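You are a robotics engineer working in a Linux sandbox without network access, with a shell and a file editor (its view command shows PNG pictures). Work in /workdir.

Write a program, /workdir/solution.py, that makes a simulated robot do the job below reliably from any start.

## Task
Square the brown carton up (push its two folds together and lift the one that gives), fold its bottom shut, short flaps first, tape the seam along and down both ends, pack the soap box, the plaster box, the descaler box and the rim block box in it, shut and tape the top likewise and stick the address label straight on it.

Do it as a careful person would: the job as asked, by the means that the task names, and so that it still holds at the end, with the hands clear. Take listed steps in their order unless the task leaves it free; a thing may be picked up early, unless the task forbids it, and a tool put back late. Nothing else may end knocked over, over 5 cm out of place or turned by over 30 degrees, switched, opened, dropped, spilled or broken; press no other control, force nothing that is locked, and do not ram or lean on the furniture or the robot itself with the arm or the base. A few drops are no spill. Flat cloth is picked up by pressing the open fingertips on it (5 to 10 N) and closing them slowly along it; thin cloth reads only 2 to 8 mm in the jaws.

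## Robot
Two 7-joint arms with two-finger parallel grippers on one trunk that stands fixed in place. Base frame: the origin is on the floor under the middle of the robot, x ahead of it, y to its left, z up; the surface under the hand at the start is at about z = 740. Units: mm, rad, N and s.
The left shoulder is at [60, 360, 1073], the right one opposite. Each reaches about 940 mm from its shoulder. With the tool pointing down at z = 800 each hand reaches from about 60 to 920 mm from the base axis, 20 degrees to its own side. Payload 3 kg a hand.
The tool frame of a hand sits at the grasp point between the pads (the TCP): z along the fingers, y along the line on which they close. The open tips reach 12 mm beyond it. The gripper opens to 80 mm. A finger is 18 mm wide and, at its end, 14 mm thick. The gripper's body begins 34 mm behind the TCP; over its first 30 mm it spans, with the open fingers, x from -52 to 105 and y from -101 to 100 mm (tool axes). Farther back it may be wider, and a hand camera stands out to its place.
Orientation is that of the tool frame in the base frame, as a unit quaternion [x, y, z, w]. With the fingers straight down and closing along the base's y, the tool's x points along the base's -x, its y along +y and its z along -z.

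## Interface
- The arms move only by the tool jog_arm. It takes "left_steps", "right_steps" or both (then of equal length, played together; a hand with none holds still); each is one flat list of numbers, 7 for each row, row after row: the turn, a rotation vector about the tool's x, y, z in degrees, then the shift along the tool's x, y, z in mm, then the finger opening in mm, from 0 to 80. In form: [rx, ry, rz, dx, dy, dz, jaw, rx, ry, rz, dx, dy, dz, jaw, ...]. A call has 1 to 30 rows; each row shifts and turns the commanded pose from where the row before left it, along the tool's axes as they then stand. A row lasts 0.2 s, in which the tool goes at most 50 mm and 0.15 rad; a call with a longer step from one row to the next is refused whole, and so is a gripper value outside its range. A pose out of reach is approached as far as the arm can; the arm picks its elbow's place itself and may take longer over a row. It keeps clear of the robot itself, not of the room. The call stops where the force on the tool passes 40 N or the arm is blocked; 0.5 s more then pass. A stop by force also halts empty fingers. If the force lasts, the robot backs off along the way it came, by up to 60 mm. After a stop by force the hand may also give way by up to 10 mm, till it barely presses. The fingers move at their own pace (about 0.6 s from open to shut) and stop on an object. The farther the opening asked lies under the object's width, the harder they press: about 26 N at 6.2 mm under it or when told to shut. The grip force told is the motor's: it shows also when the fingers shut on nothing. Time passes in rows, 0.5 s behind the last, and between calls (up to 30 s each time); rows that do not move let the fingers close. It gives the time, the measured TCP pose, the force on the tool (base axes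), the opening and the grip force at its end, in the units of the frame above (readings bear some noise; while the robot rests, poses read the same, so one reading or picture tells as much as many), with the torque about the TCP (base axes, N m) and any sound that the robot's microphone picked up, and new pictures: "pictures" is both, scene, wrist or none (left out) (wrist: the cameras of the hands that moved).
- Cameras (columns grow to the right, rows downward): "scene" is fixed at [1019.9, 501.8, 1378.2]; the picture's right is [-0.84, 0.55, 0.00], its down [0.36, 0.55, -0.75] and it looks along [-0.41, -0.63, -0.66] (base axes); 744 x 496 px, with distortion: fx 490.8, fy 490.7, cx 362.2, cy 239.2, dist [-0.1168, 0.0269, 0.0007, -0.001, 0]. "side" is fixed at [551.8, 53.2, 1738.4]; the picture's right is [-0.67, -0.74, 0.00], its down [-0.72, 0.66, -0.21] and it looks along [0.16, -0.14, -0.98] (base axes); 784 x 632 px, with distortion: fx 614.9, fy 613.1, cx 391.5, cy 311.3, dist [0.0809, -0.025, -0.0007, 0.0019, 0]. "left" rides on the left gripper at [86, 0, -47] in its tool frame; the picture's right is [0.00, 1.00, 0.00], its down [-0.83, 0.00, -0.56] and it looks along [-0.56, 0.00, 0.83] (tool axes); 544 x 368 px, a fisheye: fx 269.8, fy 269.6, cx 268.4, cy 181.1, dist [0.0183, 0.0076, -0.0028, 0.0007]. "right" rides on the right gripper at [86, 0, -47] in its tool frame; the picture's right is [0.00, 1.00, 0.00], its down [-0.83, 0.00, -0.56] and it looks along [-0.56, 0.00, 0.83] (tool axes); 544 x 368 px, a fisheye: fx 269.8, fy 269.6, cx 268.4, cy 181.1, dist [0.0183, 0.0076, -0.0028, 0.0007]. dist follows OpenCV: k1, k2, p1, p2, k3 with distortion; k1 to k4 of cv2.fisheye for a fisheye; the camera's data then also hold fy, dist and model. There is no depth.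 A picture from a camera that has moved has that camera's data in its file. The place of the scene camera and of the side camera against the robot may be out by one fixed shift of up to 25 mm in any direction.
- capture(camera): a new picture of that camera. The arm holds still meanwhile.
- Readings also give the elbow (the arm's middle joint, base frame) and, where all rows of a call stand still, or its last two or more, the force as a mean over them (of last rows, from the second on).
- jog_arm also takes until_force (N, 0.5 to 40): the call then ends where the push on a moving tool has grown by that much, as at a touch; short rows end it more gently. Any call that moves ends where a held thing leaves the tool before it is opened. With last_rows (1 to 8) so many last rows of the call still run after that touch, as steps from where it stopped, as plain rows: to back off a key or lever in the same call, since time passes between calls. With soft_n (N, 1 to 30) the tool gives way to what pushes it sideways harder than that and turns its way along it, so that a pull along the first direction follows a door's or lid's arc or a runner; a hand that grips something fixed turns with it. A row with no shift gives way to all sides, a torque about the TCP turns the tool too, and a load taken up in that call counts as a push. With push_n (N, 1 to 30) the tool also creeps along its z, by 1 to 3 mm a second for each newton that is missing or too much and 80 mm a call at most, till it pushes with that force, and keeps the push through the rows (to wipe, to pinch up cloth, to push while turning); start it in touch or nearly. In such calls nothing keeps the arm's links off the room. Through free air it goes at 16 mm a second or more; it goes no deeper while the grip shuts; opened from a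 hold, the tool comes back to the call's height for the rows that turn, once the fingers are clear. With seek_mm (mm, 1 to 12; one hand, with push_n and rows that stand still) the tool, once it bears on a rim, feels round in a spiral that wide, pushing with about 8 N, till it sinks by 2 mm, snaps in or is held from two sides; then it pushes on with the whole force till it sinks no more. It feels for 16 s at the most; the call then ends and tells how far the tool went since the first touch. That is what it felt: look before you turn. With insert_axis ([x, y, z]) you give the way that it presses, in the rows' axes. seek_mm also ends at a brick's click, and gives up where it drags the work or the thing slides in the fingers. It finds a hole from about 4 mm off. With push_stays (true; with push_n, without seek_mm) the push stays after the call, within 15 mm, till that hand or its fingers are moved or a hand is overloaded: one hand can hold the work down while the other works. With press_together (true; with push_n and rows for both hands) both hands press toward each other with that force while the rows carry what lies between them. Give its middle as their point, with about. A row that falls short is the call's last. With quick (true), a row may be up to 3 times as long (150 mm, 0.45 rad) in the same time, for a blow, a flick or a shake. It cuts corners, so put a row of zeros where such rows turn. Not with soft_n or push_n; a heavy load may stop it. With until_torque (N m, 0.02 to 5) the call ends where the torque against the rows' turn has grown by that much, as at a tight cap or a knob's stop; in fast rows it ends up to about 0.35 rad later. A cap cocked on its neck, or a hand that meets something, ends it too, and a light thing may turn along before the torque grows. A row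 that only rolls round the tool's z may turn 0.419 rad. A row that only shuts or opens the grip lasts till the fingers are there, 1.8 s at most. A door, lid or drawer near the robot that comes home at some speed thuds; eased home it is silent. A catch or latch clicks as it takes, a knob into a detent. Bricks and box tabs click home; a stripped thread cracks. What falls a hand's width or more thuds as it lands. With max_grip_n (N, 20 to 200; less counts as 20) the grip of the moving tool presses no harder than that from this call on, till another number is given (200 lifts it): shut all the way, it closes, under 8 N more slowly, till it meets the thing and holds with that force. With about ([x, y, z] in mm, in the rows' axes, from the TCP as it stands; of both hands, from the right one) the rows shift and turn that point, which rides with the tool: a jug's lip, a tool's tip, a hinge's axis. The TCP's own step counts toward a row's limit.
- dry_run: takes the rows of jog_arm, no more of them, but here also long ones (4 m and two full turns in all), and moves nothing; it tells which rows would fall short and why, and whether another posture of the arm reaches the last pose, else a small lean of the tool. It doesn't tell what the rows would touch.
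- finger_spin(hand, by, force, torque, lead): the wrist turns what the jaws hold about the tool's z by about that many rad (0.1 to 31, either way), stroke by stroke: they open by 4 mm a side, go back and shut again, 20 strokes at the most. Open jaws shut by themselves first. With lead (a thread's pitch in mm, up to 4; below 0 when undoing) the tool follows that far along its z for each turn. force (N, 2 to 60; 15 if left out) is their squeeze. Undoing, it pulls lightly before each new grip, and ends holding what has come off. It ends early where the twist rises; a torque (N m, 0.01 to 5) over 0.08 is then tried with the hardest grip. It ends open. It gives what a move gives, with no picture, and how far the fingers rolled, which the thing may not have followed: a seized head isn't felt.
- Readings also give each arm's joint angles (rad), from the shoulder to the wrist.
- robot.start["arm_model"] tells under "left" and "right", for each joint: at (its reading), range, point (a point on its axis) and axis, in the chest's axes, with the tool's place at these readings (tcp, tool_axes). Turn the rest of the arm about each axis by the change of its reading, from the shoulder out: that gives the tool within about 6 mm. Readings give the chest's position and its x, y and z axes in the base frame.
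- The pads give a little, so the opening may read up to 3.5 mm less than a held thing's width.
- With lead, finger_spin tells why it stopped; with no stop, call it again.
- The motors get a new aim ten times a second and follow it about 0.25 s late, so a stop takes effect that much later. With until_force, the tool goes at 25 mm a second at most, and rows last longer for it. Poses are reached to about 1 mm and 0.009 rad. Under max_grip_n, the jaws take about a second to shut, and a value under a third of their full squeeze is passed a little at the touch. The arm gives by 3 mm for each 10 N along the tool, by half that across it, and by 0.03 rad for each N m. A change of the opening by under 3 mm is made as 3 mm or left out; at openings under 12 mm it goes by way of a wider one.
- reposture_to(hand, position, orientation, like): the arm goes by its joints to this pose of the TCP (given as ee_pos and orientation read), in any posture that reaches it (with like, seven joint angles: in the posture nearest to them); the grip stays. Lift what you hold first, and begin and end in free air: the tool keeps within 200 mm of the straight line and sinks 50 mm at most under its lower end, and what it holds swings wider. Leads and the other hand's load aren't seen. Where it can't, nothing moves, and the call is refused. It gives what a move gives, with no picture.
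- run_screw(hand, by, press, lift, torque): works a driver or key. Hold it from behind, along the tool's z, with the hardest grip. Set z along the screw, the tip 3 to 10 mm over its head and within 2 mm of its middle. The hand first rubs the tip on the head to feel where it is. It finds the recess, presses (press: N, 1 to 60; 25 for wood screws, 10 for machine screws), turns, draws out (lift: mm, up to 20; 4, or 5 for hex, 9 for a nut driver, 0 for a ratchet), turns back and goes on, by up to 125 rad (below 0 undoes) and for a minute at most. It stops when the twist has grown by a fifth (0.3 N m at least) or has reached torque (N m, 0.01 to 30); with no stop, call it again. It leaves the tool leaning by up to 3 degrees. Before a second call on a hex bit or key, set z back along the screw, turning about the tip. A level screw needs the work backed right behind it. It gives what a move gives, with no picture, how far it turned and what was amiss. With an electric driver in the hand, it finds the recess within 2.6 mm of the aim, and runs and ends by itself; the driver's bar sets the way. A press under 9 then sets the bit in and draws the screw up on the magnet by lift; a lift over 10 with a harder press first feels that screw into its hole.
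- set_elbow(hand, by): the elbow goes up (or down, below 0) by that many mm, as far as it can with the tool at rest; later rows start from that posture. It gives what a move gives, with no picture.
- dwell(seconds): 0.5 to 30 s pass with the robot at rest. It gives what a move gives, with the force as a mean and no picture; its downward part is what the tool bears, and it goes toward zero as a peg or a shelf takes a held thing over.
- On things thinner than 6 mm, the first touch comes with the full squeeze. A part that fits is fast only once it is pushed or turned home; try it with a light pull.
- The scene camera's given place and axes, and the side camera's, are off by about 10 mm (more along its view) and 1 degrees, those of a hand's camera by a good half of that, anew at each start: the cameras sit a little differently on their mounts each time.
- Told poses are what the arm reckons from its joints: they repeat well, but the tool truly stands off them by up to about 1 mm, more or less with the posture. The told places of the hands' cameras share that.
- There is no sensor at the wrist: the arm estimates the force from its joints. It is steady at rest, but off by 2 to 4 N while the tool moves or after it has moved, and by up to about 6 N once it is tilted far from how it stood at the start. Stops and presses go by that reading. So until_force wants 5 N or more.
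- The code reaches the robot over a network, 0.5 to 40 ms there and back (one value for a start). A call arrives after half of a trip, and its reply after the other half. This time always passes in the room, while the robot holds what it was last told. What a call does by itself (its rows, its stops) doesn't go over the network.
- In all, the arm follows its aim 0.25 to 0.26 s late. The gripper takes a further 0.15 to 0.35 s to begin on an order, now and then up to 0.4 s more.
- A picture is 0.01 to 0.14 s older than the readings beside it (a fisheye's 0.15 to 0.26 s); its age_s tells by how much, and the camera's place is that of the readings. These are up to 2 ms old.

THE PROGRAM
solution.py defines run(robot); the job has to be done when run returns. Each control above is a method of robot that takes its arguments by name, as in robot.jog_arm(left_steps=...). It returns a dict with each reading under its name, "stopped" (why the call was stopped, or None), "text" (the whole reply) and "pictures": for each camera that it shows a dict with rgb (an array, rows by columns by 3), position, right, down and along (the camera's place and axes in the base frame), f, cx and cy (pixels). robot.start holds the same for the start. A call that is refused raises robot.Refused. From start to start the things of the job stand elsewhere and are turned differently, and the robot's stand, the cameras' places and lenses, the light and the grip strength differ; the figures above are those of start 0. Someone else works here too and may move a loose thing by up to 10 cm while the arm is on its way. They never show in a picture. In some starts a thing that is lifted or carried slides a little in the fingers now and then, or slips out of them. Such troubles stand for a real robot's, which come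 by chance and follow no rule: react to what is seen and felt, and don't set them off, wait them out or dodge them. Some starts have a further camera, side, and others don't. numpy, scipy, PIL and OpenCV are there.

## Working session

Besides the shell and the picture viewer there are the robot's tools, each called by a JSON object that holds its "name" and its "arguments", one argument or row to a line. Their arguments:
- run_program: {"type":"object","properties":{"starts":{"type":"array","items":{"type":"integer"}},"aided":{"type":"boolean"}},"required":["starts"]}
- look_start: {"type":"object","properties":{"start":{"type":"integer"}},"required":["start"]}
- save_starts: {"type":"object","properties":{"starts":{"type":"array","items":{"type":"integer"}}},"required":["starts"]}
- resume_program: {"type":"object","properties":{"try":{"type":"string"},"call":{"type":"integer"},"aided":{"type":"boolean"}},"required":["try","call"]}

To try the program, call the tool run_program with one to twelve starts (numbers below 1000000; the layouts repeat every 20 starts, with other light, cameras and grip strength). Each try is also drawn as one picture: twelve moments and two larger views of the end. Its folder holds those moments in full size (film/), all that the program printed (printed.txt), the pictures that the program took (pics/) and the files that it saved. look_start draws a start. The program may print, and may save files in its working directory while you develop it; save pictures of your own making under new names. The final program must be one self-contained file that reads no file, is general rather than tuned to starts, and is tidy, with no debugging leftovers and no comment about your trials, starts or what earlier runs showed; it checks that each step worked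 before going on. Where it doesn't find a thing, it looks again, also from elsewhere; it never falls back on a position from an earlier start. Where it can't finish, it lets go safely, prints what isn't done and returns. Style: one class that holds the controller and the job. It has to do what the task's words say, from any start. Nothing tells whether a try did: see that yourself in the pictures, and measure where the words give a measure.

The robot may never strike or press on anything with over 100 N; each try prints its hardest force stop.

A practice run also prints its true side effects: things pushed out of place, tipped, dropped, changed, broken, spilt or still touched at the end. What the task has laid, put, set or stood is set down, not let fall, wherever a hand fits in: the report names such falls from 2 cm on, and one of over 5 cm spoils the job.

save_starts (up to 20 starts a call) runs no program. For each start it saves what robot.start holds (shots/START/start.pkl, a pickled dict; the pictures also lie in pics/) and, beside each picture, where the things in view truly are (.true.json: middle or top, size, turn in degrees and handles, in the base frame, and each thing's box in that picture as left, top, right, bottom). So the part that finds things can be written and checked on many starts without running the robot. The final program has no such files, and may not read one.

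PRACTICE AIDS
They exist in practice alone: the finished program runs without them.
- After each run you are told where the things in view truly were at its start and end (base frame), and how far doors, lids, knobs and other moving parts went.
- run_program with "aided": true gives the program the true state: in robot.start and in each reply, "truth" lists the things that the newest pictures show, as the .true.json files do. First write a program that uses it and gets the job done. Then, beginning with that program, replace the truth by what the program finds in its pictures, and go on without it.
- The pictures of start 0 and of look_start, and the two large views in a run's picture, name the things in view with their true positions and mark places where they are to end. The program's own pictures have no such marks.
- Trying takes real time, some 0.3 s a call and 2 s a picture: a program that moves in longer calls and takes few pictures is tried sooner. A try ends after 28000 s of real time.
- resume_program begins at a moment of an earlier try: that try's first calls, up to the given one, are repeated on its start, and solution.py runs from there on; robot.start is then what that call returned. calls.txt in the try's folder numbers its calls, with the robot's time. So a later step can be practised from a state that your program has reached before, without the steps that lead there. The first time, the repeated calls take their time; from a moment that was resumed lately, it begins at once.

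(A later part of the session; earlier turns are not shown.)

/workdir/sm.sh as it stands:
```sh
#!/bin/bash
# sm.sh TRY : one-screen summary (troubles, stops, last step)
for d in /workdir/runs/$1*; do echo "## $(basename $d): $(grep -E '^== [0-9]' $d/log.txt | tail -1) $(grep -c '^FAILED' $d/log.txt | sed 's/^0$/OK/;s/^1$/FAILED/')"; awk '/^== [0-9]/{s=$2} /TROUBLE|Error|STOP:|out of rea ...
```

{"name": "run_program", "arguments": {
  "starts": [200,201,203,206,209],
  "aided": true
}}

```text
start 200: the program ran to its end; ended at 960 s after 437 calls; force stops 0; side effects: none; picture: runs/096_start200/film.png
truly, at the start (base frame, mm): brown carton middle [680.0, -180.0, 742.0], turned -81.0 degrees; soap box middle [728.0, 57.0, 755.0], turned -89.0 degrees; brown carton inside top [636.0, -187.0, 828.0], turned -81.0 degrees; plaster box middle [777.0, 214.0, 753.0], turned -114.0 degrees; descaler box middle [619.0, 26.0, 757.0], turned -101.0 degrees; rim block box middle [644.0, 204.0, 756.0], turned -86.0 degrees; address label middle [892.0, 103.0, 815.0], turned -102.0 degrees; brown carton front bottom flap middle [588.0, -195.0, 742.0], turned to 0.0 degrees (shut 90.0, open 0.0); brown carton left bottom flap middle [586.0, -160.0, 749.0], turned to 0.0 degrees (shut 90.0, open 0.0); brown carton back bottom flap middle [614.0, -363.0, 752.0], turned to 0.0 degrees (shut 90.0, open 0.0); brown carton left wall middle [675.0, -146.0, 749.0], turned to 2.0 degrees (shut 90.0, open 0.0); brown carton back wall middle [707.0, -348.0, 752.0], turned to 178.0 degrees (shut 90.0, open 0.0); brown carton left top flap middle [763.0, -131.0, 749.0], turned to 0.0 degrees (shut 90.0, open 0.0); brown carton front top flap middle [773.0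, -166.0, 742.0], turned to 0.0 degrees (shut 90.0, open 0.0); brown carton back top flap middle [800.0, -333.0, 752.0], turned to 0.0 degrees (shut 90.0, open 0.0); label feeder middle [917.0, 97.0, 777.0], turned -102.0 degrees
truly, at the end (base frame, mm): brown carton middle [697.0, -99.0, 792.0], turned -20.0 degrees; soap box middle [661.0, -206.0, 818.0], turned -110.0 degrees; brown carton inside top [667.0, -181.0, 748.0], turned -20.0 degrees; plaster box middle [660.0, -208.0, 790.0], turned -110.0 degrees; descaler box middle [658.0, -208.0, 760.0], turned -109.0 degrees; rim block box middle [743.0, -238.0, 763.0], turned -110.0 degrees; address label middle [685.0, -139.0, 845.0], turned -110.0 degrees; brown carton back top flap middle [658.0, -224.0, 843.0], turned to 90.2 degrees (shut 90.0, open 0.0); brown carton back wall middle [643.0, -264.0, 792.0], turned to 92.3 degrees (shut 90.0, open 0.0); brown carton front top flap middle [682.0, -140.0, 843.0], turned to 90.2 degrees (shut 90.0, open 0.0); brown carton left top flap middle [597.0, -153.0, 839.0], turned to 90.0 degrees (shut 90.0, open 0.0); brown carton right top flap middle [743.0, -211.0, 839.0], turned to 90.0 degrees (shut 90.0, open 0.0); brown carton left wall middle [555.0, -140.0, 792.0], turned to 87.7 degrees (shut 90.0, open 0.0); brown carton back bottom flap middle [658.0, -224.0, 742.0], turned to 90.0 degrees (shut 90.0, open 0.0); brown carton right wall middle [784.0, -224.0, 792.0], turned to 87.7 degrees (shut 90.0, open 0.0); red tape gun middle [776.0, -584.0, 769.0], turned 12.0 degrees
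truly, parts that move: brown carton front bottom flap turns from 90 (shut) to 0 (open) degrees: 0 at the start, -0.8 to 90.3 on the way, 90 at the end; brown carton left bottom flap turns from 90 (shut) to 0 (open) degrees: 0 at the start, 0 to 126.2 on the way, 89.7 at the end; brown carton back bottom flap turns from 90 (shut) to 0 (open) degrees: 0 at the start, -1.2 to 90.3 on the way, 90 at the end; brown carton left wall turns from 90 (shut) to 0 (open) degrees: 2 at the start, 2 to 126.5 on the way, 87.7 at the end; brown carton back wall turns from 90 (shut) to 0 (open) degrees: 178 at the start, 53.5 to 178 on the way, 92.3 at the end; brown carton left top flap turns from 90 (shut) to 0 (open) degrees: 0 at the start, 0 to 136.8 on the way, 90 at the end; brown carton front top flap turns from 90 (shut) to 0 (open) degrees: 0 at the start, -2.1 to 90.3 on the way, 90.2 at the end; brown carton back top flap turns from 90 (shut) to 0 (open) degrees: 0 at the start, -1.8 to 90.3 on the way, 90.2 at the end

start 201: the program ran to its end; ended at 1107 s after 516 calls; force stops 0; side effects: none; picture: runs/096_start201/film.png
truly, at the start (base frame, mm): brown carton middle [718.0, -209.0, 742.0], turned -72.0 degrees; soap box middle [816.0, 4.0, 755.0], turned -110.0 degrees; brown carton inside top [675.0, -223.0, 828.0], turned -72.0 degrees; plaster box middle [777.0, 166.0, 753.0], turned -106.0 degrees; descaler box middle [682.0, 33.0, 757.0], turned -87.0 degrees; rim block box middle [655.0, 186.0, 756.0], turned -81.0 degrees; address label middle [916.0, 106.0, 815.0], turned -103.0 degrees; brown carton back bottom flap middle [679.0, -400.0, 752.0], turned to 0.0 degrees (shut 90.0, open 0.0); brown carton front bottom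 flap middle [628.0, -238.0, 742.0], turned to 0.0 degrees (shut 90.0, open 0.0); brown carton left bottom flap middle [621.0, -203.0, 749.0], turned to 0.0 degrees (shut 90.0, open 0.0); brown carton right bottom flap middle [693.0, -432.0, 745.0], turned to -0.0 degrees (shut 90.0, open 0.0); brown carton back wall middle [769.0, -371.0, 752.0], turned to 178.0 degrees (shut 90.0, open 0.0); brown carton left wall middle [707.0, -176.0, 749.0], turned to 2.0 degrees (shut 90.0, open 0.0); brown carton right wall middle [779.0, -405.0, 745.0], turned to 2.0 degrees (shut 90.0, open 0.0); brown carton back top flap middle [858.0, -343.0, 752.0], turned to 0.0 degrees (shut 90.0, open 0.0); brown carton front top flap middle [807.0, -181.0, 742.0], turned to 0.0 degrees (shut 90.0, open 0.0)
truly, at the end (base frame, mm): brown carton middle [702.0, -97.0, 792.0], turned -19.0 degrees; soap box middle [671.0, -205.0, 818.0], turned -111.0 degrees; brown carton inside top [674.0, -179.0, 748.0], turned -19.0 degrees; plaster box middle [668.0, -206.0, 790.0], turned -110.0 degrees; descaler box middle [667.0, -206.0, 760.0], turned -110.0 degrees; rim block box middle [752.0, -234.0, 763.0], turned -110.0 degrees; address label middle [687.0, -136.0, 845.0], turned -108.0 degrees; brown carton back top flap middle [661.0, -221.0, 843.0], turned to 90.2 degrees (shut 90.0, open 0.0); brown carton back wall middle [648.0, -262.0, 792.0], turned to 90.7 degrees (shut 90.0, open 0.0); brown carton front top flap middle [688.0, -138.0, 843.0], turned to 90.2 degrees (shut 90.0, open 0.0); brown carton left top flap middle [600.0, -154.0, 839.0], turned to 90.0 degrees (shut 90.0, open 0.0); brown carton right top flap middle [749.0, -205.0, 839.0], turned to 90.0 degrees (shut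 90.0, open 0.0); brown carton left wall middle [559.0, -140.0, 792.0], turned to 89.3 degrees (shut 90.0, open 0.0); brown carton back bottom flap middle [661.0, -221.0, 742.0], turned to 90.0 degrees (shut 90.0, open 0.0); brown carton right wall middle [790.0, -219.0, 792.0], turned to 89.3 degrees (shut 90.0, open 0.0); red tape gun middle [775.0, -590.0, 769.0], turned 10.0 degrees
truly, parts that move: brown carton back bottom flap turns from 90 (shut) to 0 (open) degrees: 0 at the start, -1 to 90.3 on the way, 90 at the end; brown carton front bottom flap turns from 90 (shut) to 0 (open) degrees: 0 at the start, -0.4 to 90.3 on the way, 90 at the end; brown carton left bottom flap turns from 90 (shut) to 0 (open) degrees: 0 at the start, 0 to 124.6 on the way, 89.7 at the end; brown carton right bottom flap turns from 90 (shut) to 0 (open) degrees: -0 at the start, -0 to 139 on the way, 89.7 at the end; brown carton back wall turns from 90 (shut) to 0 (open) degrees: 178 at the start, 53.7 to 178 on the way, 90.7 at the end; brown carton left wall turns from 90 (shut) to 0 (open) degrees: 2 at the start, 2 to 126.3 on the way, 89.3 at the end; brown carton right wall turns from 90 (shut) to 0 (open) degrees: 2 at the start, 2 to 126.3 on the way, 89.3 at the end; brown carton back top flap turns from 90 (shut) to 0 (open) degrees: 0 at the start, -1.4 to 90.3 on the way, 90.2 at the end
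Trouble: the fingers meet something on their way down
Trouble: the fingers meet something on their way down
Trouble: a pose was out of reach
Trouble: the fingers meet something on their way down

start 203: the program ran to its end; ended at 1028 s after 468 calls; force stops 1, the hardest at 41 N; side effects: none; picture: runs/096_start203/film.png
truly, at the start (base frame, mm): brown carton middle [738.0, -201.0, 742.0], turned -91.0 degrees; soap box middle [785.0, 3.0, 755.0], turned -68.0 degrees; brown carton inside top [693.0, -201.0, 828.0], turned -91.0 degrees; plaster box middle [767.0, 138.0, 753.0], turned -103.0 degrees; descaler box middle [666.0, 27.0, 757.0], turned -90.0 degrees; rim block box middle [640.0, 200.0, 756.0], turned -115.0 degrees; address label middle [895.0, 99.0, 815.0], turned -88.0 degrees; brown carton front bottom flap middle [644.0, -200.0, 742.0], turned to 0.0 degrees (shut 90.0, open 0.0); brown carton back bottom flap middle [641.0, -370.0, 752.0], turned to 0.0 degrees (shut 90.0, open 0.0); brown carton left bottom flap middle [648.0, -165.0, 749.0], turned to 0.0 degrees (shut 90.0, open 0.0); label feeder middle [921.0, 100.0, 777.0], turned -88.0 degrees; brown carton right bottom flap middle [644.0, -405.0, 745.0], turned to -0.0 degrees (shut 90.0, open 0.0); brown carton back wall middle [734.0, -371.0, 752.0], turned to 178.0 degrees (shut 90.0, open 0.0); brown carton left wall middle [738.0, -166.0, 749.0], turned to 2.0 degrees (shut 90.0, open 0.0); brown carton right wall middle [734.0, -407.0, 745.0], turned to 2.0 degrees (shut 90.0, open 0.0); brown carton left top flap middle [828.0, -168.0, 749.0], turned to 0.0 degrees (shut 90.0, open 0.0)
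truly, at the end (base frame, mm): brown carton middle [704.0, -103.0, 792.0], turned -19.0 degrees; soap box middle [666.0, -212.0, 818.0], turned -109.0 degrees; brown carton inside top [675.0, -185.0, 748.0], turned -19.0 degrees; plaster box middle [665.0, -209.0, 790.0], turned -110.0 degrees; descaler box middle [666.0, -210.0, 760.0], turned -109.0 degrees; rim block box middle [747.0, -240.0, 763.0], turned -111.0 degrees; address label middle [691.0, -144.0, 845.0], turned -110.0 degrees; brown carton back top flap middle [662.0, -227.0, 843.0], turned to 90.2 degrees (shut 90.0, open 0.0); brown carton back wall middle [648.0, -267.0, 792.0], turned to 90.8 degrees (shut 90.0, open 0.0); brown carton front top flap middle [689.0, -144.0, 843.0], turned to 90.2 degrees (shut 90.0, open 0.0); brown carton left top flap middle [602.0, -159.0, 839.0], turned to 90.0 degrees (shut 90.0, open 0.0); brown carton right top flap middle [750.0, -212.0, 839.0], turned to 90.0 degrees (shut 90.0, open 0.0); brown carton left wall middle [561.0, -145.0, 792.0], turned to 89.2 degrees (shut 90.0, open 0.0); brown carton back bottom flap middle [662.0, -227.0, 742.0], turned to 90.0 degrees (shut 90.0, open 0.0); brown carton right wall middle [791.0, -226.0, 792.0], turned to 89.2 degrees (shut 90.0, open 0.0); red tape gun middle [789.0, -588.0, 769.0], turned 11.0 degrees
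truly, parts that move: brown carton front bottom flap turns from 90 (shut) to 0 (open) degrees: 0 at the start, 0 to 90.3 on the way, 90 at the end; brown carton back bottom flap turns from 90 (shut) to 0 (open) degrees: 0 at the start, -0.2 to 90.3 on the way, 90 at the end; brown carton left bottom flap turns from 90 (shut) to 0 (open) degrees: 0 at the start, 0 to 132 on the way, 89.7 at the end; brown carton right bottom flap turns from 90 (shut) to 0 (open) degrees: -0 at the start, -0 to 143.8 on the way, 89.7 at the end; brown carton back wall turns from 90 (shut) to 0 (open) degrees: 178 at the start, 53.1 to 178 on the way, 90.8 at the end; brown carton left wall turns from 90 (shut) to 0 (open) degrees: 2 at the start, 2 to 126.9 on the way, 89.2 at the end; brown carton right wall turns from 90 (shut) to 0 (open) degrees: 2 at the start, 2 to 126.9 on the way, 89.2 at the end; brown carton left top flap turns from 90 (shut) to 0 (open) degrees: 0 at the start, 0 to 132.1 on the way, 90 at the end
Trouble: the hand does not go down to the place of the soap box

start 206: the program ran to its end; ended at 963 s after 438 calls; force stops 0; side effects: none; picture: runs/096_start206/film.png
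truly, at the start (base frame, mm): brown carton middle [759.0, -212.0, 742.0], turned -95.0 degrees; soap box middle [704.0, 48.0, 755.0], turned -94.0 degrees; brown carton inside top [715.0, -208.0, 828.0], turned -95.0 degrees; plaster box middle [789.0, 116.0, 753.0], turned -88.0 degrees; descaler box middle [613.0, 24.0, 757.0], turned -91.0 degrees; rim block box middle [670.0, 204.0, 756.0], turned -65.0 degrees; address label middle [897.0, 140.0, 815.0], turned -66.0 degrees; brown carton back bottom flap middle [650.0, -372.0, 752.0], turned to 0.0 degrees (shut 90.0, open 0.0); brown carton right bottom flap middle [650.0, -408.0, 745.0], turned to -0.0 degrees (shut 90.0, open 0.0); brown carton front bottom flap middle [666.0, -203.0, 742.0], turned to 0.0 degrees (shut 90.0, open 0.0); brown carton left bottom flap middle [673.0, -169.0, 749.0], turned to 0.0 degrees (shut 90.0, open 0.0); brown carton back wall middle [743.0, -381.0, 752.0], turned to 178.0 degrees (shut 90.0, open 0.0); brown carton right wall middle [740.0, -416.0, 745.0], turned to 2.0 degrees (shut 90.0, open 0.0); brown carton left wall middle [762.0, -177.0, 749.0], turned to 2.0 degrees (shut 90.0, open 0.0); brown carton back top flap middle [836.0, -390.0, 752.0], turned to 0.0 degrees (shut 90.0, open 0.0); label feeder middle [921.0, 150.0, 777.0], turned -66.0 degrees
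truly, at the end (base frame, mm): brown carton middle [703.0, -97.0, 792.0], turned -19.0 degrees; soap box middle [667.0, -204.0, 818.0], turned -109.0 degrees; brown carton inside top [675.0, -179.0, 748.0], turned -19.0 degrees; plaster box middle [667.0, -206.0, 790.0], turned -109.0 degrees; descaler box middle [666.0, -206.0, 760.0], turned -109.0 degrees; rim block box middle [746.0, -234.0, 763.0], turned -111.0 degrees; address label middle [691.0, -136.0, 845.0], turned -109.0 degrees; brown carton back top flap middle [665.0, -222.0, 843.0], turned to 90.2 degrees (shut 90.0, open 0.0); brown carton back wall middle [651.0, -263.0, 792.0], turned to 91.9 degrees (shut 90.0, open 0.0); brown carton front top flap middle [689.0, -138.0, 843.0], turned to 90.2 degrees (shut 90.0, open 0.0); brown carton left top flap middle [603.0, -153.0, 839.0], turned to 90.0 degrees (shut 90.0, open 0.0); brown carton right top flap middle [751.0, -207.0, 839.0], turned to 90.0 degrees (shut 90.0, open 0.0); brown carton left wall middle [562.0, -140.0, 792.0], turned to 88.1 degrees (shut 90.0, open 0.0); brown carton back bottom flap middle [665.0, -222.0, 742.0], turned to 90.0 degrees (shut 90.0, open 0.0); brown carton right wall middle [792.0, -220.0, 792.0], turned to 88.1 degrees (shut 90.0, open 0.0); red tape gun middle [792.0, -581.0, 769.0], turned 11.0 degrees
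truly, parts that move: brown carton back bottom flap turns from 90 (shut) to 0 (open) degrees: 0 at the start, -1 to 90.3 on the way, 90 at the end; brown carton right bottom flap turns from 90 (shut) to 0 (open) degrees: -0 at the start, -0 to 139.5 on the way, 89.7 at the end; brown carton front bottom flap turns from 90 (shut) to 0 (open) degrees: 0 at the start, -0.2 to 90.3 on the way, 90 at the end; brown carton left bottom flap turns from 90 (shut) to 0 (open) degrees: 0 at the start, 0 to 123.5 on the way, 89.7 at the end; brown carton back wall turns from 90 (shut) to 0 (open) degrees: 178 at the start, 53.5 to 178 on the way, 91.9 at the end; brown carton right wall turns from 90 (shut) to 0 (open) degrees: 2 at the start, 2 to 126.5 on the way, 88.1 at the end; brown carton left wall turns from 90 (shut) to 0 (open) degrees: 2 at the start, 2 to 126.5 on the way, 88.1 at the end; brown carton back top flap turns from 90 (shut) to 0 (open) degrees: 0 at the start, -1.4 to 90.3 on the way, 90.2 at the end

start 209: the program ran to its end; ended at 952 s after 437 calls; force stops 0; side effects: none; picture: runs/096_start209/film.png
truly, at the start (base frame, mm): brown carton middle [760.0, -165.0, 742.0], turned -90.0 degrees; soap box middle [770.0, 40.0, 755.0], turned -87.0 degrees; brown carton inside top [715.0, -165.0, 828.0], turned -90.0 degrees; plaster box middle [770.0, 165.0, 753.0], turned -94.0 degrees; descaler box middle [675.0, 40.0, 757.0], turned -92.0 degrees; rim block box middle [675.0, 165.0, 756.0], turned -85.0 degrees; address label middle [895.0, 70.0, 815.0], turned -90.0 degrees; brown carton back bottom flap middle [666.0, -335.0, 752.0], turned to 0.0 degrees (shut 90.0, open 0.0); brown carton right bottom flap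 middle [670.0, -370.0, 745.0], turned to -0.0 degrees (shut 90.0, open 0.0); brown carton front bottom flap middle [666.0, -165.0, 742.0], turned to 0.0 degrees (shut 90.0, open 0.0); brown carton left bottom flap middle [670.0, -130.0, 749.0], turned to 0.0 degrees (shut 90.0, open 0.0); brown carton back wall middle [760.0, -335.0, 752.0], turned to 178.0 degrees (shut 90.0, open 0.0); brown carton right wall middle [760.0, -370.0, 745.0], turned to 2.0 degrees (shut 90.0, open 0.0); brown carton left wall middle [760.0, -130.0, 749.0], turned to 2.0 degrees (shut 90.0, open 0.0); brown carton back top flap middle [854.0, -335.0, 752.0], turned to 0.0 degrees (shut 90.0, open 0.0); brown carton right top flap middle [850.0, -370.0, 745.0], turned to -0.0 degrees (shut 90.0, open 0.0)
truly, at the end (base frame, mm): brown carton middle [703.0, -100.0, 792.0], turned -19.0 degrees; soap box middle [665.0, -204.0, 818.0], turned -110.0 degrees; brown carton inside top [674.0, -181.0, 748.0], turned -19.0 degrees; plaster box middle [665.0, -205.0, 790.0], turned -111.0 degrees; descaler box middle [664.0, -208.0, 760.0], turned -109.0 degrees; rim block box middle [751.0, -236.0, 763.0], turned -111.0 degrees; address label middle [690.0, -141.0, 845.0], turned -109.0 degrees; brown carton back top flap middle [661.0, -223.0, 843.0], turned to 90.2 degrees (shut 90.0, open 0.0); brown carton back wall middle [647.0, -264.0, 792.0], turned to 90.6 degrees (shut 90.0, open 0.0); brown carton front top flap middle [689.0, -140.0, 843.0], turned to 90.2 degrees (shut 90.0, open 0.0); brown carton left top flap middle [601.0, -155.0, 839.0], turned to 90.0 degrees (shut 90.0, open 0.0); brown carton right top flap middle [749.0, -208.0, 839.0], turned to 90.0 degrees (shut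 90.0, open 0.0); brown carton left wall middle [560.0, -141.0, 792.0], turned to 89.4 degrees (shut 90.0, open 0.0); brown carton back bottom flap middle [661.0, -223.0, 742.0], turned to 90.0 degrees (shut 90.0, open 0.0); brown carton right wall middle [790.0, -222.0, 792.0], turned to 89.4 degrees (shut 90.0, open 0.0); red tape gun middle [795.0, -583.0, 769.0], turned 8.0 degrees
truly, parts that move: brown carton back bottom flap turns from 90 (shut) to 0 (open) degrees: 0 at the start, -1.2 to 90.3 on the way, 90 at the end; brown carton right bottom flap turns from 90 (shut) to 0 (open) degrees: -0 at the start, -0 to 142.1 on the way, 89.7 at the end; brown carton front bottom flap turns from 90 (shut) to 0 (open) degrees: 0 at the start, 0 to 90.3 on the way, 90 at the end; brown carton left bottom flap turns from 90 (shut) to 0 (open) degrees: 0 at the start, 0 to 124.3 on the way, 89.7 at the end; brown carton back wall turns from 90 (shut) to 0 (open) degrees: 178 at the start, 53.4 to 178 on the way, 90.6 at the end; brown carton right wall turns from 90 (shut) to 0 (open) degrees: 2 at the start, 2 to 126.6 on the way, 89.4 at the end; brown carton left wall turns from 90 (shut) to 0 (open) degrees: 2 at the start, 2 to 126.6 on the way, 89.4 at the end; brown carton back top flap turns from 90 (shut) to 0 (open) degrees: 0 at the start, -1.3 to 90.3 on the way, 90.2 at the end
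```

```bash
cd /workdir && W=230 N=14 ./sm.sh 096 | grep -v 'stroke.*changed by as much'
```

```text
## 096_start200: == 16 put the tape gun back OK
## 096_start201: == 16 put the tape gun back OK
  s9 [265] 562s stroke:624 STOP:row 8 (left hand): the arm was blocked (forearm on something outside); the commanded pose is now th |l 834,-3,841 F-0,2,-0 w0 ! the left forearm leant on something, up to 46 N | hardest press of bas
  s9 TROUBLE the fingers meet something on their way down
  s9 [282] 594s stroke:622 |l 762,15,996 F0,0,-1 w0 ! left hand out of reach, approached as far as the arm can: row 5 (row 5: the arm is stretched; short by 5.0 mm and 0.07 rad) | hardest press of base, trunk or arm so far: 45 N
  s9 [284] 601s stroke:624 STOP:row 8 (left hand): the arm was blocked; the commanded pose is now the measured one |l 834,-2,836 F-1,1,-1 w0 ! the left forearm leant on something, up to 39 N | hardest press of base, trunk or arm s
  s9 TROUBLE the fingers meet something on their way down
  s9 [301] 633s stroke:622 |l 759,17,996 F1,0,-2 w0 ! left hand out of reach, approached as far as the arm can: row 5 (row 5: the arm is stretched; short by 8.0 mm and 0.122 rad) | hardest press of base, trunk or arm so far: 45 N
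  s9 TROUBLE a pose was out of reach
  s9 [318] 664s stroke:622 |l 762,16,996 F1,0,0 w0 ! left hand out of reach, approached as far as the arm can: row 5 (row 5: the arm is stretched; short by 5.0 mm and 0.07 rad) | hardest press of base, trunk or arm so far: 45 N
  s9 [320] 670s stroke:624 STOP:row 8 (left hand): the arm was blocked (forearm on something outside); the commanded pose is now th |l 835,-2,835 F-1,1,-1 w0 ! the left forearm leant on something, up to 42 N | hardest press of bas
  s9 TROUBLE the fingers meet something on their way down
  s9 [337] 702s stroke:622 |l 762,16,996 F-0,0,-1 w0 ! left hand out of reach, approached as far as the arm can: row 5 (row 5: the arm is stretched; short by 5.0 mm and 0.07 rad) | hardest press of base, trunk or arm so far: 45 N
## 096_start203: == 16 put the tape gun back OK
  s2 [57] 119s fold_short_flaps:902 |l 556,-166,946 F2,3,6 w80 |r 815,-187,962 F2,1,5 w66 ! left hand out of reach, approached as far as the arm can: row 13 (row 13: the arm would meet the other arm; short by 3.0 mm and 0.0 rad)
  s9 [280] 600s lower:1393 STOP:row 5 (left hand): passed its limit at 41 N |l 632,-174,868 F2,1,-1 w54
  s9 TROUBLE the hand does not go down to the place of the soap box
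## 096_start206: == 16 put the tape gun back OK
## 096_start209: == 16 put the tape gun back OK
```

```bash
cd /workdir && ls && wc -l src/*.py && cat src/g_pack.py
```

```text
build.sh
cal.pkl
cam.py
crop.py
dev.py
e1.py
e10.py
e11.py
e12.py
e13.py
e14.py
e15.py
e16.py
e17.py
e18.py
e19.py
e2.py
e20.py
e3.py
e4.py
e5.py
e6.py
e7.py
e8.py
e9.py
ed.py
f2.py
final_095.py
fl.py
gunlib.py
k1.py
kin.py
l2.sh
l3.sh
last.sh
lg.sh
lib.py
mk.sh
mont.py
off.py
offv.py
p1.py
p2.py
p3.py
p4.py
pics
pk.py
plan.py
runs
shots
sm.sh
solution.py
sq.py
src
src.bak
st.sh
start0
t.py
t1.py
t2.py
t3.py
t4.py
tp.py
tp.sh
v
x1.py
x2.py
  133 src/a_geom.py
  343 src/b_vision.py
  194 src/c_motion.py
  152 src/d_square.py
  147 src/e_flaps.py
  285 src/f_tape.py
  206 src/g_pack.py
   58 src/h_label.py
   66 src/z_run.py
 1584 total

    # ------------------------------------------------------------ packing

    def find_level(self, views, colour, stances):
        """A thing that lies level in one of these ways (size, top): its x, y, heading and size, or None."""
        best, least = None, 0.45
        for size, top in stances:
            guess = spot(views, colour, size[:2], top, (520, 1030, -160, 460)) if least < 0.75 else None
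            if guess is not None:
                found, share = fit(level_model(size, top - size[2] / 2), guess, (14, 14, 10), views, colour)
                if share > least:
                    best, least = np.r_[found, size], share + 0.05
        return best

    def look_round(self, name):
        """Find the label and the boxes that are not packed, looking further while the one named is missing."""
        things = {key: (colour, [(size, self.table + size[2]) for size in ((a, b, c), (a, c, b), (b, c, a))])
                  for key, (colour, (a, b, c)) in BOXES.items() if key not in self.packed}
        things['label'] = 'white', [(LABEL, self.table + FEEDER_HEIGHT)]
        for places in (((700, 110, 0, -6), (690, 210, -35, -6)), ((600, 100, 0, -25), (740, 20, 30, -10)),
                       ((620, 300, 0, -20), (760, 240, -20, 0))):
            views = []
            for x, y, yaw, pitch in places:
                self.move(looking(x, y, self.table + 260, yaw, pitch))
                views += self.look('left')
            found = {key: self.find_level(views, *thing) for key, thing in things.items()}
            if found['label'] is not None and abs(wrap(found['label'][2], 180)) < 60:
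                self.label = np.r_[found['label'][:2], wrap(found['label'][2], 180)]
            if found[name] is not None and self.label is not None:
                return {key: box for key, box in found.items() if key in BOXES and box is not None}
        raise RuntimeError('the %s is not to be seen' % name)

    def box_parts(self, box):
        return level_model(box[3:], self.table + box[5] / 2)(box)

    def obstacles(self, boxes):
        axes = rot(Z, self.label[2])
        parts = [(FEEDER, vec(*self.label[:2], self.table + FEEDER_HEIGHT / 2) + 14 * axes[:, 0], axes)]
        parts += standing_model(self.rim, self.lower_flaps)(self.carton)
        return parts + [part for box in boxes for part in self.box_parts(box)]

    def over_box(self, box, up, jaw=None):
        """The left hand's pose for taking a box by its long sides, the camera to the left."""
        left = rot(Z, 90 + wrap(box[2] - 90, 180)) @ X
        axes = rot(np.cross(left, Z), -4) @ frame(-Z, left)
        return vec(*box[:2], self.table + box[5] - 5 + up), axes, box[4] + 20 if jaw is None else jaw

    def room_at(self, box, others):
        """How much the hand has to spare, in room and in reach, when it takes a box that lies here."""
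        return min(REACH - norm(box[:2] - SHOULDER['left']), gap(hand_parts(*self.over_box(box, 0)), others))

    def stroke_box(self, point, shifts, others):
        """Take a point of a box's top through these shifts, leaning so as to keep clear of the other things."""
        def room(pose):
            return min(12, *(gap(hand_parts(*moved(pose, shift)), others) for shift in [0, *shifts]))

        self.stroke('left', max((pressing(point, axes) for axes in LEANING), key=room), shifts)

    def drag_box(self, box, others):
        """Press the shut fingers on a box and slide it to the nearest spot where it can be taken."""
        def free(shift, spare):
            places = [box + part * np.r_[shift, 0, 0, 0] for part in np.linspace(0, 1, 6)]
            if places[-1][0] < 630 or self.room_at(places[-1], others) < spare:
                return False
            gaps = [gap(self.box_parts(place), others) for place in places]
            return min(gaps) >= min(8, gaps[0])

        shifts = [reach * rot(Z, turn) @ X for reach in range(20, 200, 15) for turn in range(0, 360, 20)]
        shift = next((shift for spare in (14, 5) for shift in shifts if free(shift, spare)), None)
        if shift is None:
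            raise RuntimeError('there is no room to take a box')
        self.stroke_box(vec(*box[:2], self.table + box[5]) - 6 * unit(shift), [shift], others)

    def topple_box(self, box, others):
        """Tip a box that has fallen on a side or an end flat again, to where it has more room."""
        def room(way):
            fallen = np.r_[box[:2] + way[:2] * (box[4] + box[5] + 20) / 2, box[2:4], box[5] + 20, box[4]]
            return min(15, fallen[0] - 600, gap(self.box_parts(fallen), others))

        way = max((rot(Z, 180 + wrap(box[2] + 90, 180) + turn) @ X for turn in (0, 180)), key=room)
        self.stroke_box(vec(*box[:2], self.table + box[5]) + (box[4] / 2 - 7) * way, tipping(way, box[5]), others)

    def take_box(self, name):
        colour, size = BOXES[name]
        for _ in range(5):
            boxes = self.look_round(name)
            box = boxes.pop(name)
            others = self.obstacles(boxes.values())
            self.note('room', name, self.room_at(box, others))
            if box[5] > size[2]:
                self.topple_box(box, others)
            elif self.room_at(box, others) < 2:
                self.drag_box(box, others)
            else:
                break
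        else:
            raise RuntimeError('the %s does not come to lie clear' % name)
        self.move([self.over_box(box, 220), self.over_box(box, 65)])
        self.trim('left')
        close, share = fit(level_model(size, self.table + size[2] / 2), box[:3], (8, 8, 5), self.look('left'), colour)
        if share < 0.45 or norm(close - box[:3]) > 8:
            raise RuntimeError('the %s is no longer there' % name)
        box[:3] = close
        self.move(self.over_box(box, 30), step=15)
        if not self.move(self.over_box(box, 0), step=5, until_force=10):
            raise RuntimeError('the fingers meet something beside the %s' % name)
        self.taken_from = self.over_box(box, 0)
        if not self.shut('left', size[1], 20):
            raise RuntimeError('the %s is not between the fingers' % name)
        self.move([self.over_box(box, 20, 0), self.over_box(box, 215, 0)], step=25)

    def inside(self, x, z, jaw, tilt=0, lean=4):
        """The left hand's pose in the open carton, with its body and its camera clear of the walls."""
        centre, along, left = self.place()
        return (vec(*centre[:2], self.table + z) + x * along - 27 * left,
                rot(left, tilt) @ rot(along, -lean) @ frame(-Z, left), jaw)

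    def see_inside(self, name, floor, xs):
        """How far along the carton a box lies on a floor of this height, near one of these places; else None."""
        colour, size = BOXES[name]
        self.move(self.inside(0, 235, 80), self.watching(), step=30)
        views = self.look(*HANDS)
        self.locate(views, 15)
        centre, along, left = self.place()
        model = level_model(size, self.table + floor + size[2] / 2)
        guesses = [(*(centre + x * along - 27 * left)[:2], self.carton[2] + 90) for x in xs]
        fits = [fit(model, guess, (12, 12, 10), views[:1], colour) for guess in guesses]
        found, share = max(fits, key=lambda entry: entry[1])
        self.note('packed', name, (vec(*found[:2], 0) - centre) @ np.column_stack([along, left]), share)
        return (vec(*found[:2], 0) - centre) @ along if share > 0.35 else None

    def watching(self):
        return looking(560, -400, self.table + 300, 45)

    def put_in(self, name, x, floor):
        """Set a box down in the carton, this far along it; one that has slipped in there is taken up again."""
        def lower(along, jaw):
            self.move(self.inside(along, z + 22, jaw, tilt), step=15)
            self.move(self.inside(along, z, jaw, tilt), step=3, until_force=10)
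            if self.pose('left')[0][2] > self.table + z + 9:
                raise RuntimeError('the hand does not go down to the place of the %s' % name)

        _, width, height = BOXES[name][1]
        tilt = 4 if x == 0 and floor + height < 47 else 0
        z = max(floor + height - 5, 42 - 130 * sin(tilt))
        fallen = self.see_inside(name, floor, (x - 20, x, x + 20)) if self.carried == name else None
        if fallen is None:
            self.move(right=self.watching())
            self.take_box(name)
            self.carried = name
        else:
            self.move(self.inside(0, 150, 76), step=15)
            lower(np.clip(fallen, -18, 18), 76)
            if not self.shut('left', width, 20):
                raise RuntimeError('the %s is not between the fingers' % name)
            self.move([moved(self.aim['left'], 22 * Z), self.inside(0, 150, 0)], step=15)
        self.move(self.inside(0, 245, 0), step=25)
        self.locate(self.look('right'), 8)
        self.move([self.inside(0, 245, 0), self.inside(0, 150, 0)], step=15)
        lower(x, 0)
        self.wait('left', 4, width + 14)
        self.packed[name] = floor
        self.move([moved(self.aim['left'], 22 * Z), self.inside(0, 150, None), self.inside(0, 235, None)], step=20)

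    def pack_at_end(self, name):
        """Put a box in, then reach down behind it and spread the fingers, which slides it to the far end."""
        if name not in self.packed:
            self.put_in(name, 18, 2 * BOARD)
        for _ in range(3):
            x = self.see_inside(name, 2 * BOARD, (15, 40, 65, 90))
            if x is None:
                break
            if x > 72:
                return
            self.move([self.inside(0, 150, 0), self.inside(-23, 64, 0, 10, 6)], step=15, max_grip_n=200)
            if self.move(self.inside(-23, 43, 0, 10, 6), step=4, until_force=8):
                self.move([self.inside(-20, 43, 40, 10, 6), self.inside(-12, 45, 80, 5)]
                          + [self.inside(10, 45, 80)] * 2 + [self.inside(0, 50, 50)], step=4)
            self.move([self.inside(0, 150, None), self.inside(0, 235, None)], step=20)
        raise RuntimeError('the %s does not lie at the end of the carton' % name)

    def pack_on_pile(self, name):
        """Put a box on the pile in the middle, where the short flaps pass on both sides of it."""
        if name not in self.packed:
            self.put_in(name, 0, BOARD + sum(BOXES[below][1][2] for below in list(self.packed)[1:]))
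        if self.see_inside(name, self.packed[name], (0,)) is None:
            raise RuntimeError('the %s does not lie on the pile' % name)

    def slide_out(self):
        """Push the packed carton out by its near end, being too heavy to be slid that way by its sides."""
        def pushing(x, z):
            return touching(vec(*centre[:2], self.table + z) + (x - LENGTH / 2 - BOARD) * along - 10 * left,
                            frame(along - 0.6 * Z, -Z), 80, -9)

        centre, along, left = self.place()
        way = self.misplacement()[0]
        self.rest('right')
        if way > 8:
            self.move([self.inside(0, 270, 80), (vec(470, 60, self.table + 270), DOWN), pushing(-60, 200),
                       pushing(-25, 50)])
            self.move(pushing(way, 50), step=5)
            self.move([pushing(way - 30, 50), pushing(way - 70, 230)], step=20)
            self.carton[:2] += way * along[:2]
        self.rest('left')
        self.review()
        self.straighten()
```

```bash
cd /workdir && cat src/c_motion.py
```

```text
def touching(point, axes, jaw, corner=0.0):
    """The pose that brings the finger tips, at this offset along the tool's x, to a point."""
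    return point - axes @ vec(corner, 0, TIP), axes, jaw


def pressing(point, axes):
    """The pose that brings the lowest edge of the shut fingers to a point."""
    return touching(point - axes @ (vec(9, 14, 0) * np.sign(np.round(-axes[2], 1))), axes, 0)


def looking(x, y, z, yaw=0, pitch=0, roll=0):
    return vec(x, y, z), rot(Z, yaw) @ rot(Y, -pitch) @ rot(X, roll) @ DOWN, 80


def tipping(way, height):
    """How the top of a thing this high moves, near its front edge, while it tips over this way."""
    top = height * Z - 7 * way
    return [rot(np.cross(Z, way), angle) @ top - top for angle in (12, 24, 36, 48)]


def riding_flaps(half, rest, last):
    """Shift, height and opening of a hand whose fingers take two opposite flaps down without sliding.

    The flaps' folds are at -half and half, and they stand at the angles rest.
    """
    tracks = []
    for start in rest:
        radius = min(FLAP - 1, (half - 40 + BOARD * cos(start)) / sin(start))
        angles = np.radians(np.linspace(90, min(start, 89), 20))
        sines, cosines = np.sin(angles), np.cos(angles)
        tracks.append((radius * cosines + BOARD * sines, radius * sines - BOARD * cosines))
    top = max(heights[-1] for heights, _ in tracks)
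    for height in np.linspace(top + 12, last, int(top / 4) + 5):
        first, second = (np.interp(height + 2, *track) for track in tracks)
        yield (first - second) / 2, height, float(np.clip(2 * half - first - second, 22, 80))


TIP = 12
SHOULDER, REACH = {'left': vec(60, 360), 'right': vec(60, -360)}, 785
WORK_PLACE = vec(680, -183, -19)
LEANING = [rot(Z, yaw) @ rot(Y, -lean) @ turn
           for turn in (frame(-Z, Y), DOWN) for lean in (15, 25) for yaw in (0, -25, 25)]
HOME = {'left': vec(600, 90, 320), 'right': vec(600, -420, 320)}
POSTURE = {'left': (0.35, 0.2, 0.15, 1.9, 0, 1, 0.5), 'right': (-0.05, 0.2, -0.05, 1.9, 0, 1, -0.1)}


class CartonJob:
    """The two arms, their cameras and the steps of the job; a step that fails raises RuntimeError."""

    def __init__(self, robot):
        self.robot = robot
        self.reply = robot.start
        self.aim = {hand: self.pose(hand) for hand in HANDS}
        self.mount = {hand: np.zeros(6) for hand in HANDS}
        self.ground = {}
        self.heard = []
        self.table = 740.0
        self.lying = None
        self.carton = None
        self.rim = None
        self.lower_flaps = 0
        self.gun_place = None
        self.gun_hold = None
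        self.taped = False
        self.label = None
        self.taken_from = None
        self.carried = None
        self.packed = {}

    # ------------------------------------------------------------ moving

    def pose(self, hand):
        axes = Rotation.from_quat(self.reply[hand + '_orientation']).as_matrix()
        return vec(*self.reply[hand + '_ee_pos']), axes, float(np.clip(self.reply[hand + '_gripper_width'], 0, 80))

    def force(self, hand):
        return vec(*self.reply[hand + '_ft_force'])

    def move(self, left=None, right=None, step=40, turn=7.5, **options):
        """Take the hands through poses together, by at most step and turn a row.

        What a pose leaves out stays as it is.  Tells whether the end was reached; only a move with
        until_force may stop early.
        """
        routes = {hand: route if isinstance(route, list) else [route]
                  for hand, route in zip(HANDS, (left, right)) if route is not None}
        paths = {hand: [self.aim[hand]] for hand in routes}
        for leg in range(max(map(len, routes.values()))):
            legs = {}
            for hand, route in routes.items():
                start, given = paths[hand][-1], route[min(leg, len(route) - 1)]
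                end = [old if new is None else new for old, new in zip(start, (*given, None, None, None))]
                legs[hand] = start, end[0] - start[0], to_rotvec(start[1].T @ end[1]), end[2]
            count = math.ceil(max(max(norm(shift) / step, math.degrees(norm(twist)) / turn, 1)
                                  for _, shift, twist, _ in legs.values()) - 1e-6)
            for hand, (start, shift, twist, jaw) in legs.items():
                paths[hand] += [(start[0] + part * shift, start[1] @ from_rotvec(part * twist), jaw)
                                for part in np.arange(1, count + 1) / count]
        rows = len(next(iter(paths.values()))) - 1
        return all(self.play({hand: path[first:first + 31] for hand, path in paths.items()}, options)
                   for first in range(0, rows, 30))

    def play(self, paths, options):
        steps = {}
        for hand, path in paths.items():
            rows = [np.r_[np.degrees(to_rotvec(a[1].T @ b[1])), a[1].T @ (b[0] - a[0]), b[2]]
                    for a, b in zip(path, path[1:])]
            steps[hand + '_steps'] = np.concatenate(rows).tolist()
        self.reply = self.robot.jog_arm(**steps, **options)
        text, stopped = self.reply['text'], self.reply['stopped']
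        self.heard += [line for line in text.splitlines() if line.startswith('heard')]
        short = re.search(r'out of reach.*?row (\d+).*?short by ([\d.]+) mm and ([\d.]+) rad', text)
        for hand, path in paths.items():
            self.aim[hand] = (*self.pose(hand)[:2], path[-1][2]) if short or stopped else path[-1]
        if stopped and 'until_force' not in options:
            raise RuntimeError(stopped)
        if short and (float(short[2]) > 10 or float(short[3]) > 0.08):
            raise RuntimeError('a pose was out of reach')
        left_over = {hand: path[int(short[1]) + 1:] for hand, path in paths.items()} if short and not stopped else {}
        return self.move(**left_over, **options) if any(left_over.values()) else not stopped

    def wait(self, hand, rows, jaw=None, **options):
        self.move(**{hand: [(None, None, jaw)] * rows}, **options)

    def shut(self, hand, width, newtons):
        """Shut a hand gently on a thing of this width, and tell whether that is then between the fingers."""
        self.wait(hand, 3, width + 5, max_grip_n=newtons)
        if not self.move(**{hand: [(None, None, 0)] * 5}, until_force=40):
            self.wait(hand, 5, 0)
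        return abs(self.pose(hand)[2] - width + 1) < 5

    def holds(self, hand):
        return self.aim[hand][2] == 0 and self.pose(hand)[2] > 10

    def trim(self, *hands):
        """In free air: let the next move make up for how far these hands stand off their aim."""
        for hand in hands:
            (position, axes, _), (aimed, aimed_axes, jaw) = self.pose(hand), self.aim[hand]
            twist = from_rotvec(0.7 * to_rotvec(aimed_axes.T @ axes))
            self.aim[hand] = aimed + 0.8 * (position - aimed), aimed_axes @ twist, jaw

    def stroke(self, hand, pose, shifts):
        """Press the shut fingers on a thing whose top is at this pose, and take that through these shifts."""
        self.move(**{hand: [moved(pose, 200 * Z)] * 5 + [moved(pose, 65 * Z)]}, max_grip_n=200)
        self.trim(hand)
        if not self.move(**{hand: moved(pose, 10 * Z)}, step=5, until_force=10):
            raise RuntimeError('the fingers meet something on their way down')
        self.move(**{hand: moved(pose, -8 * Z)}, step=2, until_force=6)
        touch = moved(self.aim[hand], -Z)
        self.move(**{hand: [touch] + [moved(touch, shift) for shift in shifts]}, step=5)
        self.move(**{hand: [moved(self.aim[hand], height * Z) for height in (20, 220)]})

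    def rest(self, *hands):
        """Bring hands, which must have a free way, to their places over the table, with the elbows up."""
        poses = {hand: (HOME[hand] + self.table * Z, DOWN, 80) for hand in hands}
        self.move(**poses)
        for hand, (position, axes, _) in poses.items():
            if np.abs(vec(*self.reply[hand + '_joint angles']) - POSTURE[hand]).max() > 0.4:
                self.reply = self.robot.reposture_to(hand=hand, position=position.tolist(), like=list(POSTURE[hand]),
                                                     orientation=Rotation.from_matrix(axes).as_quat().tolist())
                self.aim[hand] = (*self.pose(hand)[:2], 80)
        self.trim(*hands)

    # ------------------------------------------------------------ seeing

    def look(self, *hands):
        self.move(**{hand: self.aim[hand] for hand in hands}, pictures='wrist')
        views = [make_view(self.reply['pictures'][hand], self.pose(hand), self.mount[hand]) for hand in hands]
        for hand, view in zip(hands, views):
            if hand in self.ground:
                develop(view, self.ground[hand])
        return views

    def survey(self):
        """Look over the table from all sides, which tells how the cameras sit and how they show colours."""
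        self.rest(*HANDS)
        views = {hand: [] for hand in HANDS}
        for left, right in (((560, 120, 1000, 0, 0), (560, -400, 1000, 0, 0)),
                            ((640, 260, 980, -55, -5), (660, -200, 980, -55, -5)),
                            ((700, 130, 1010, 0, -28), (700, -400, 1010, 0, -28)),
                            ((640, 20, 980, 50, 0), (640, -560, 980, 55, 0)),
                            ((640, 100, 900, 0, 22), (660, -400, 900, 0, 22)),
                            ((600, 100, 960, -20, 0, -25), (620, -420, 960, 20, 0, 25))):
            self.move(looking(*left), looking(*right))
            for hand, view in zip(HANDS, self.look(*HANDS)):
                views[hand].append(view)
        for hand in HANDS:
            self.mount[hand], agreeing = find_mount(views[hand])
            if agreeing < 60:
                raise RuntimeError('the pictures of the %s hand do not agree' % hand)
            self.ground[hand] = table_colour(views[hand], self.table)
        self.rest(*HANDS)
```

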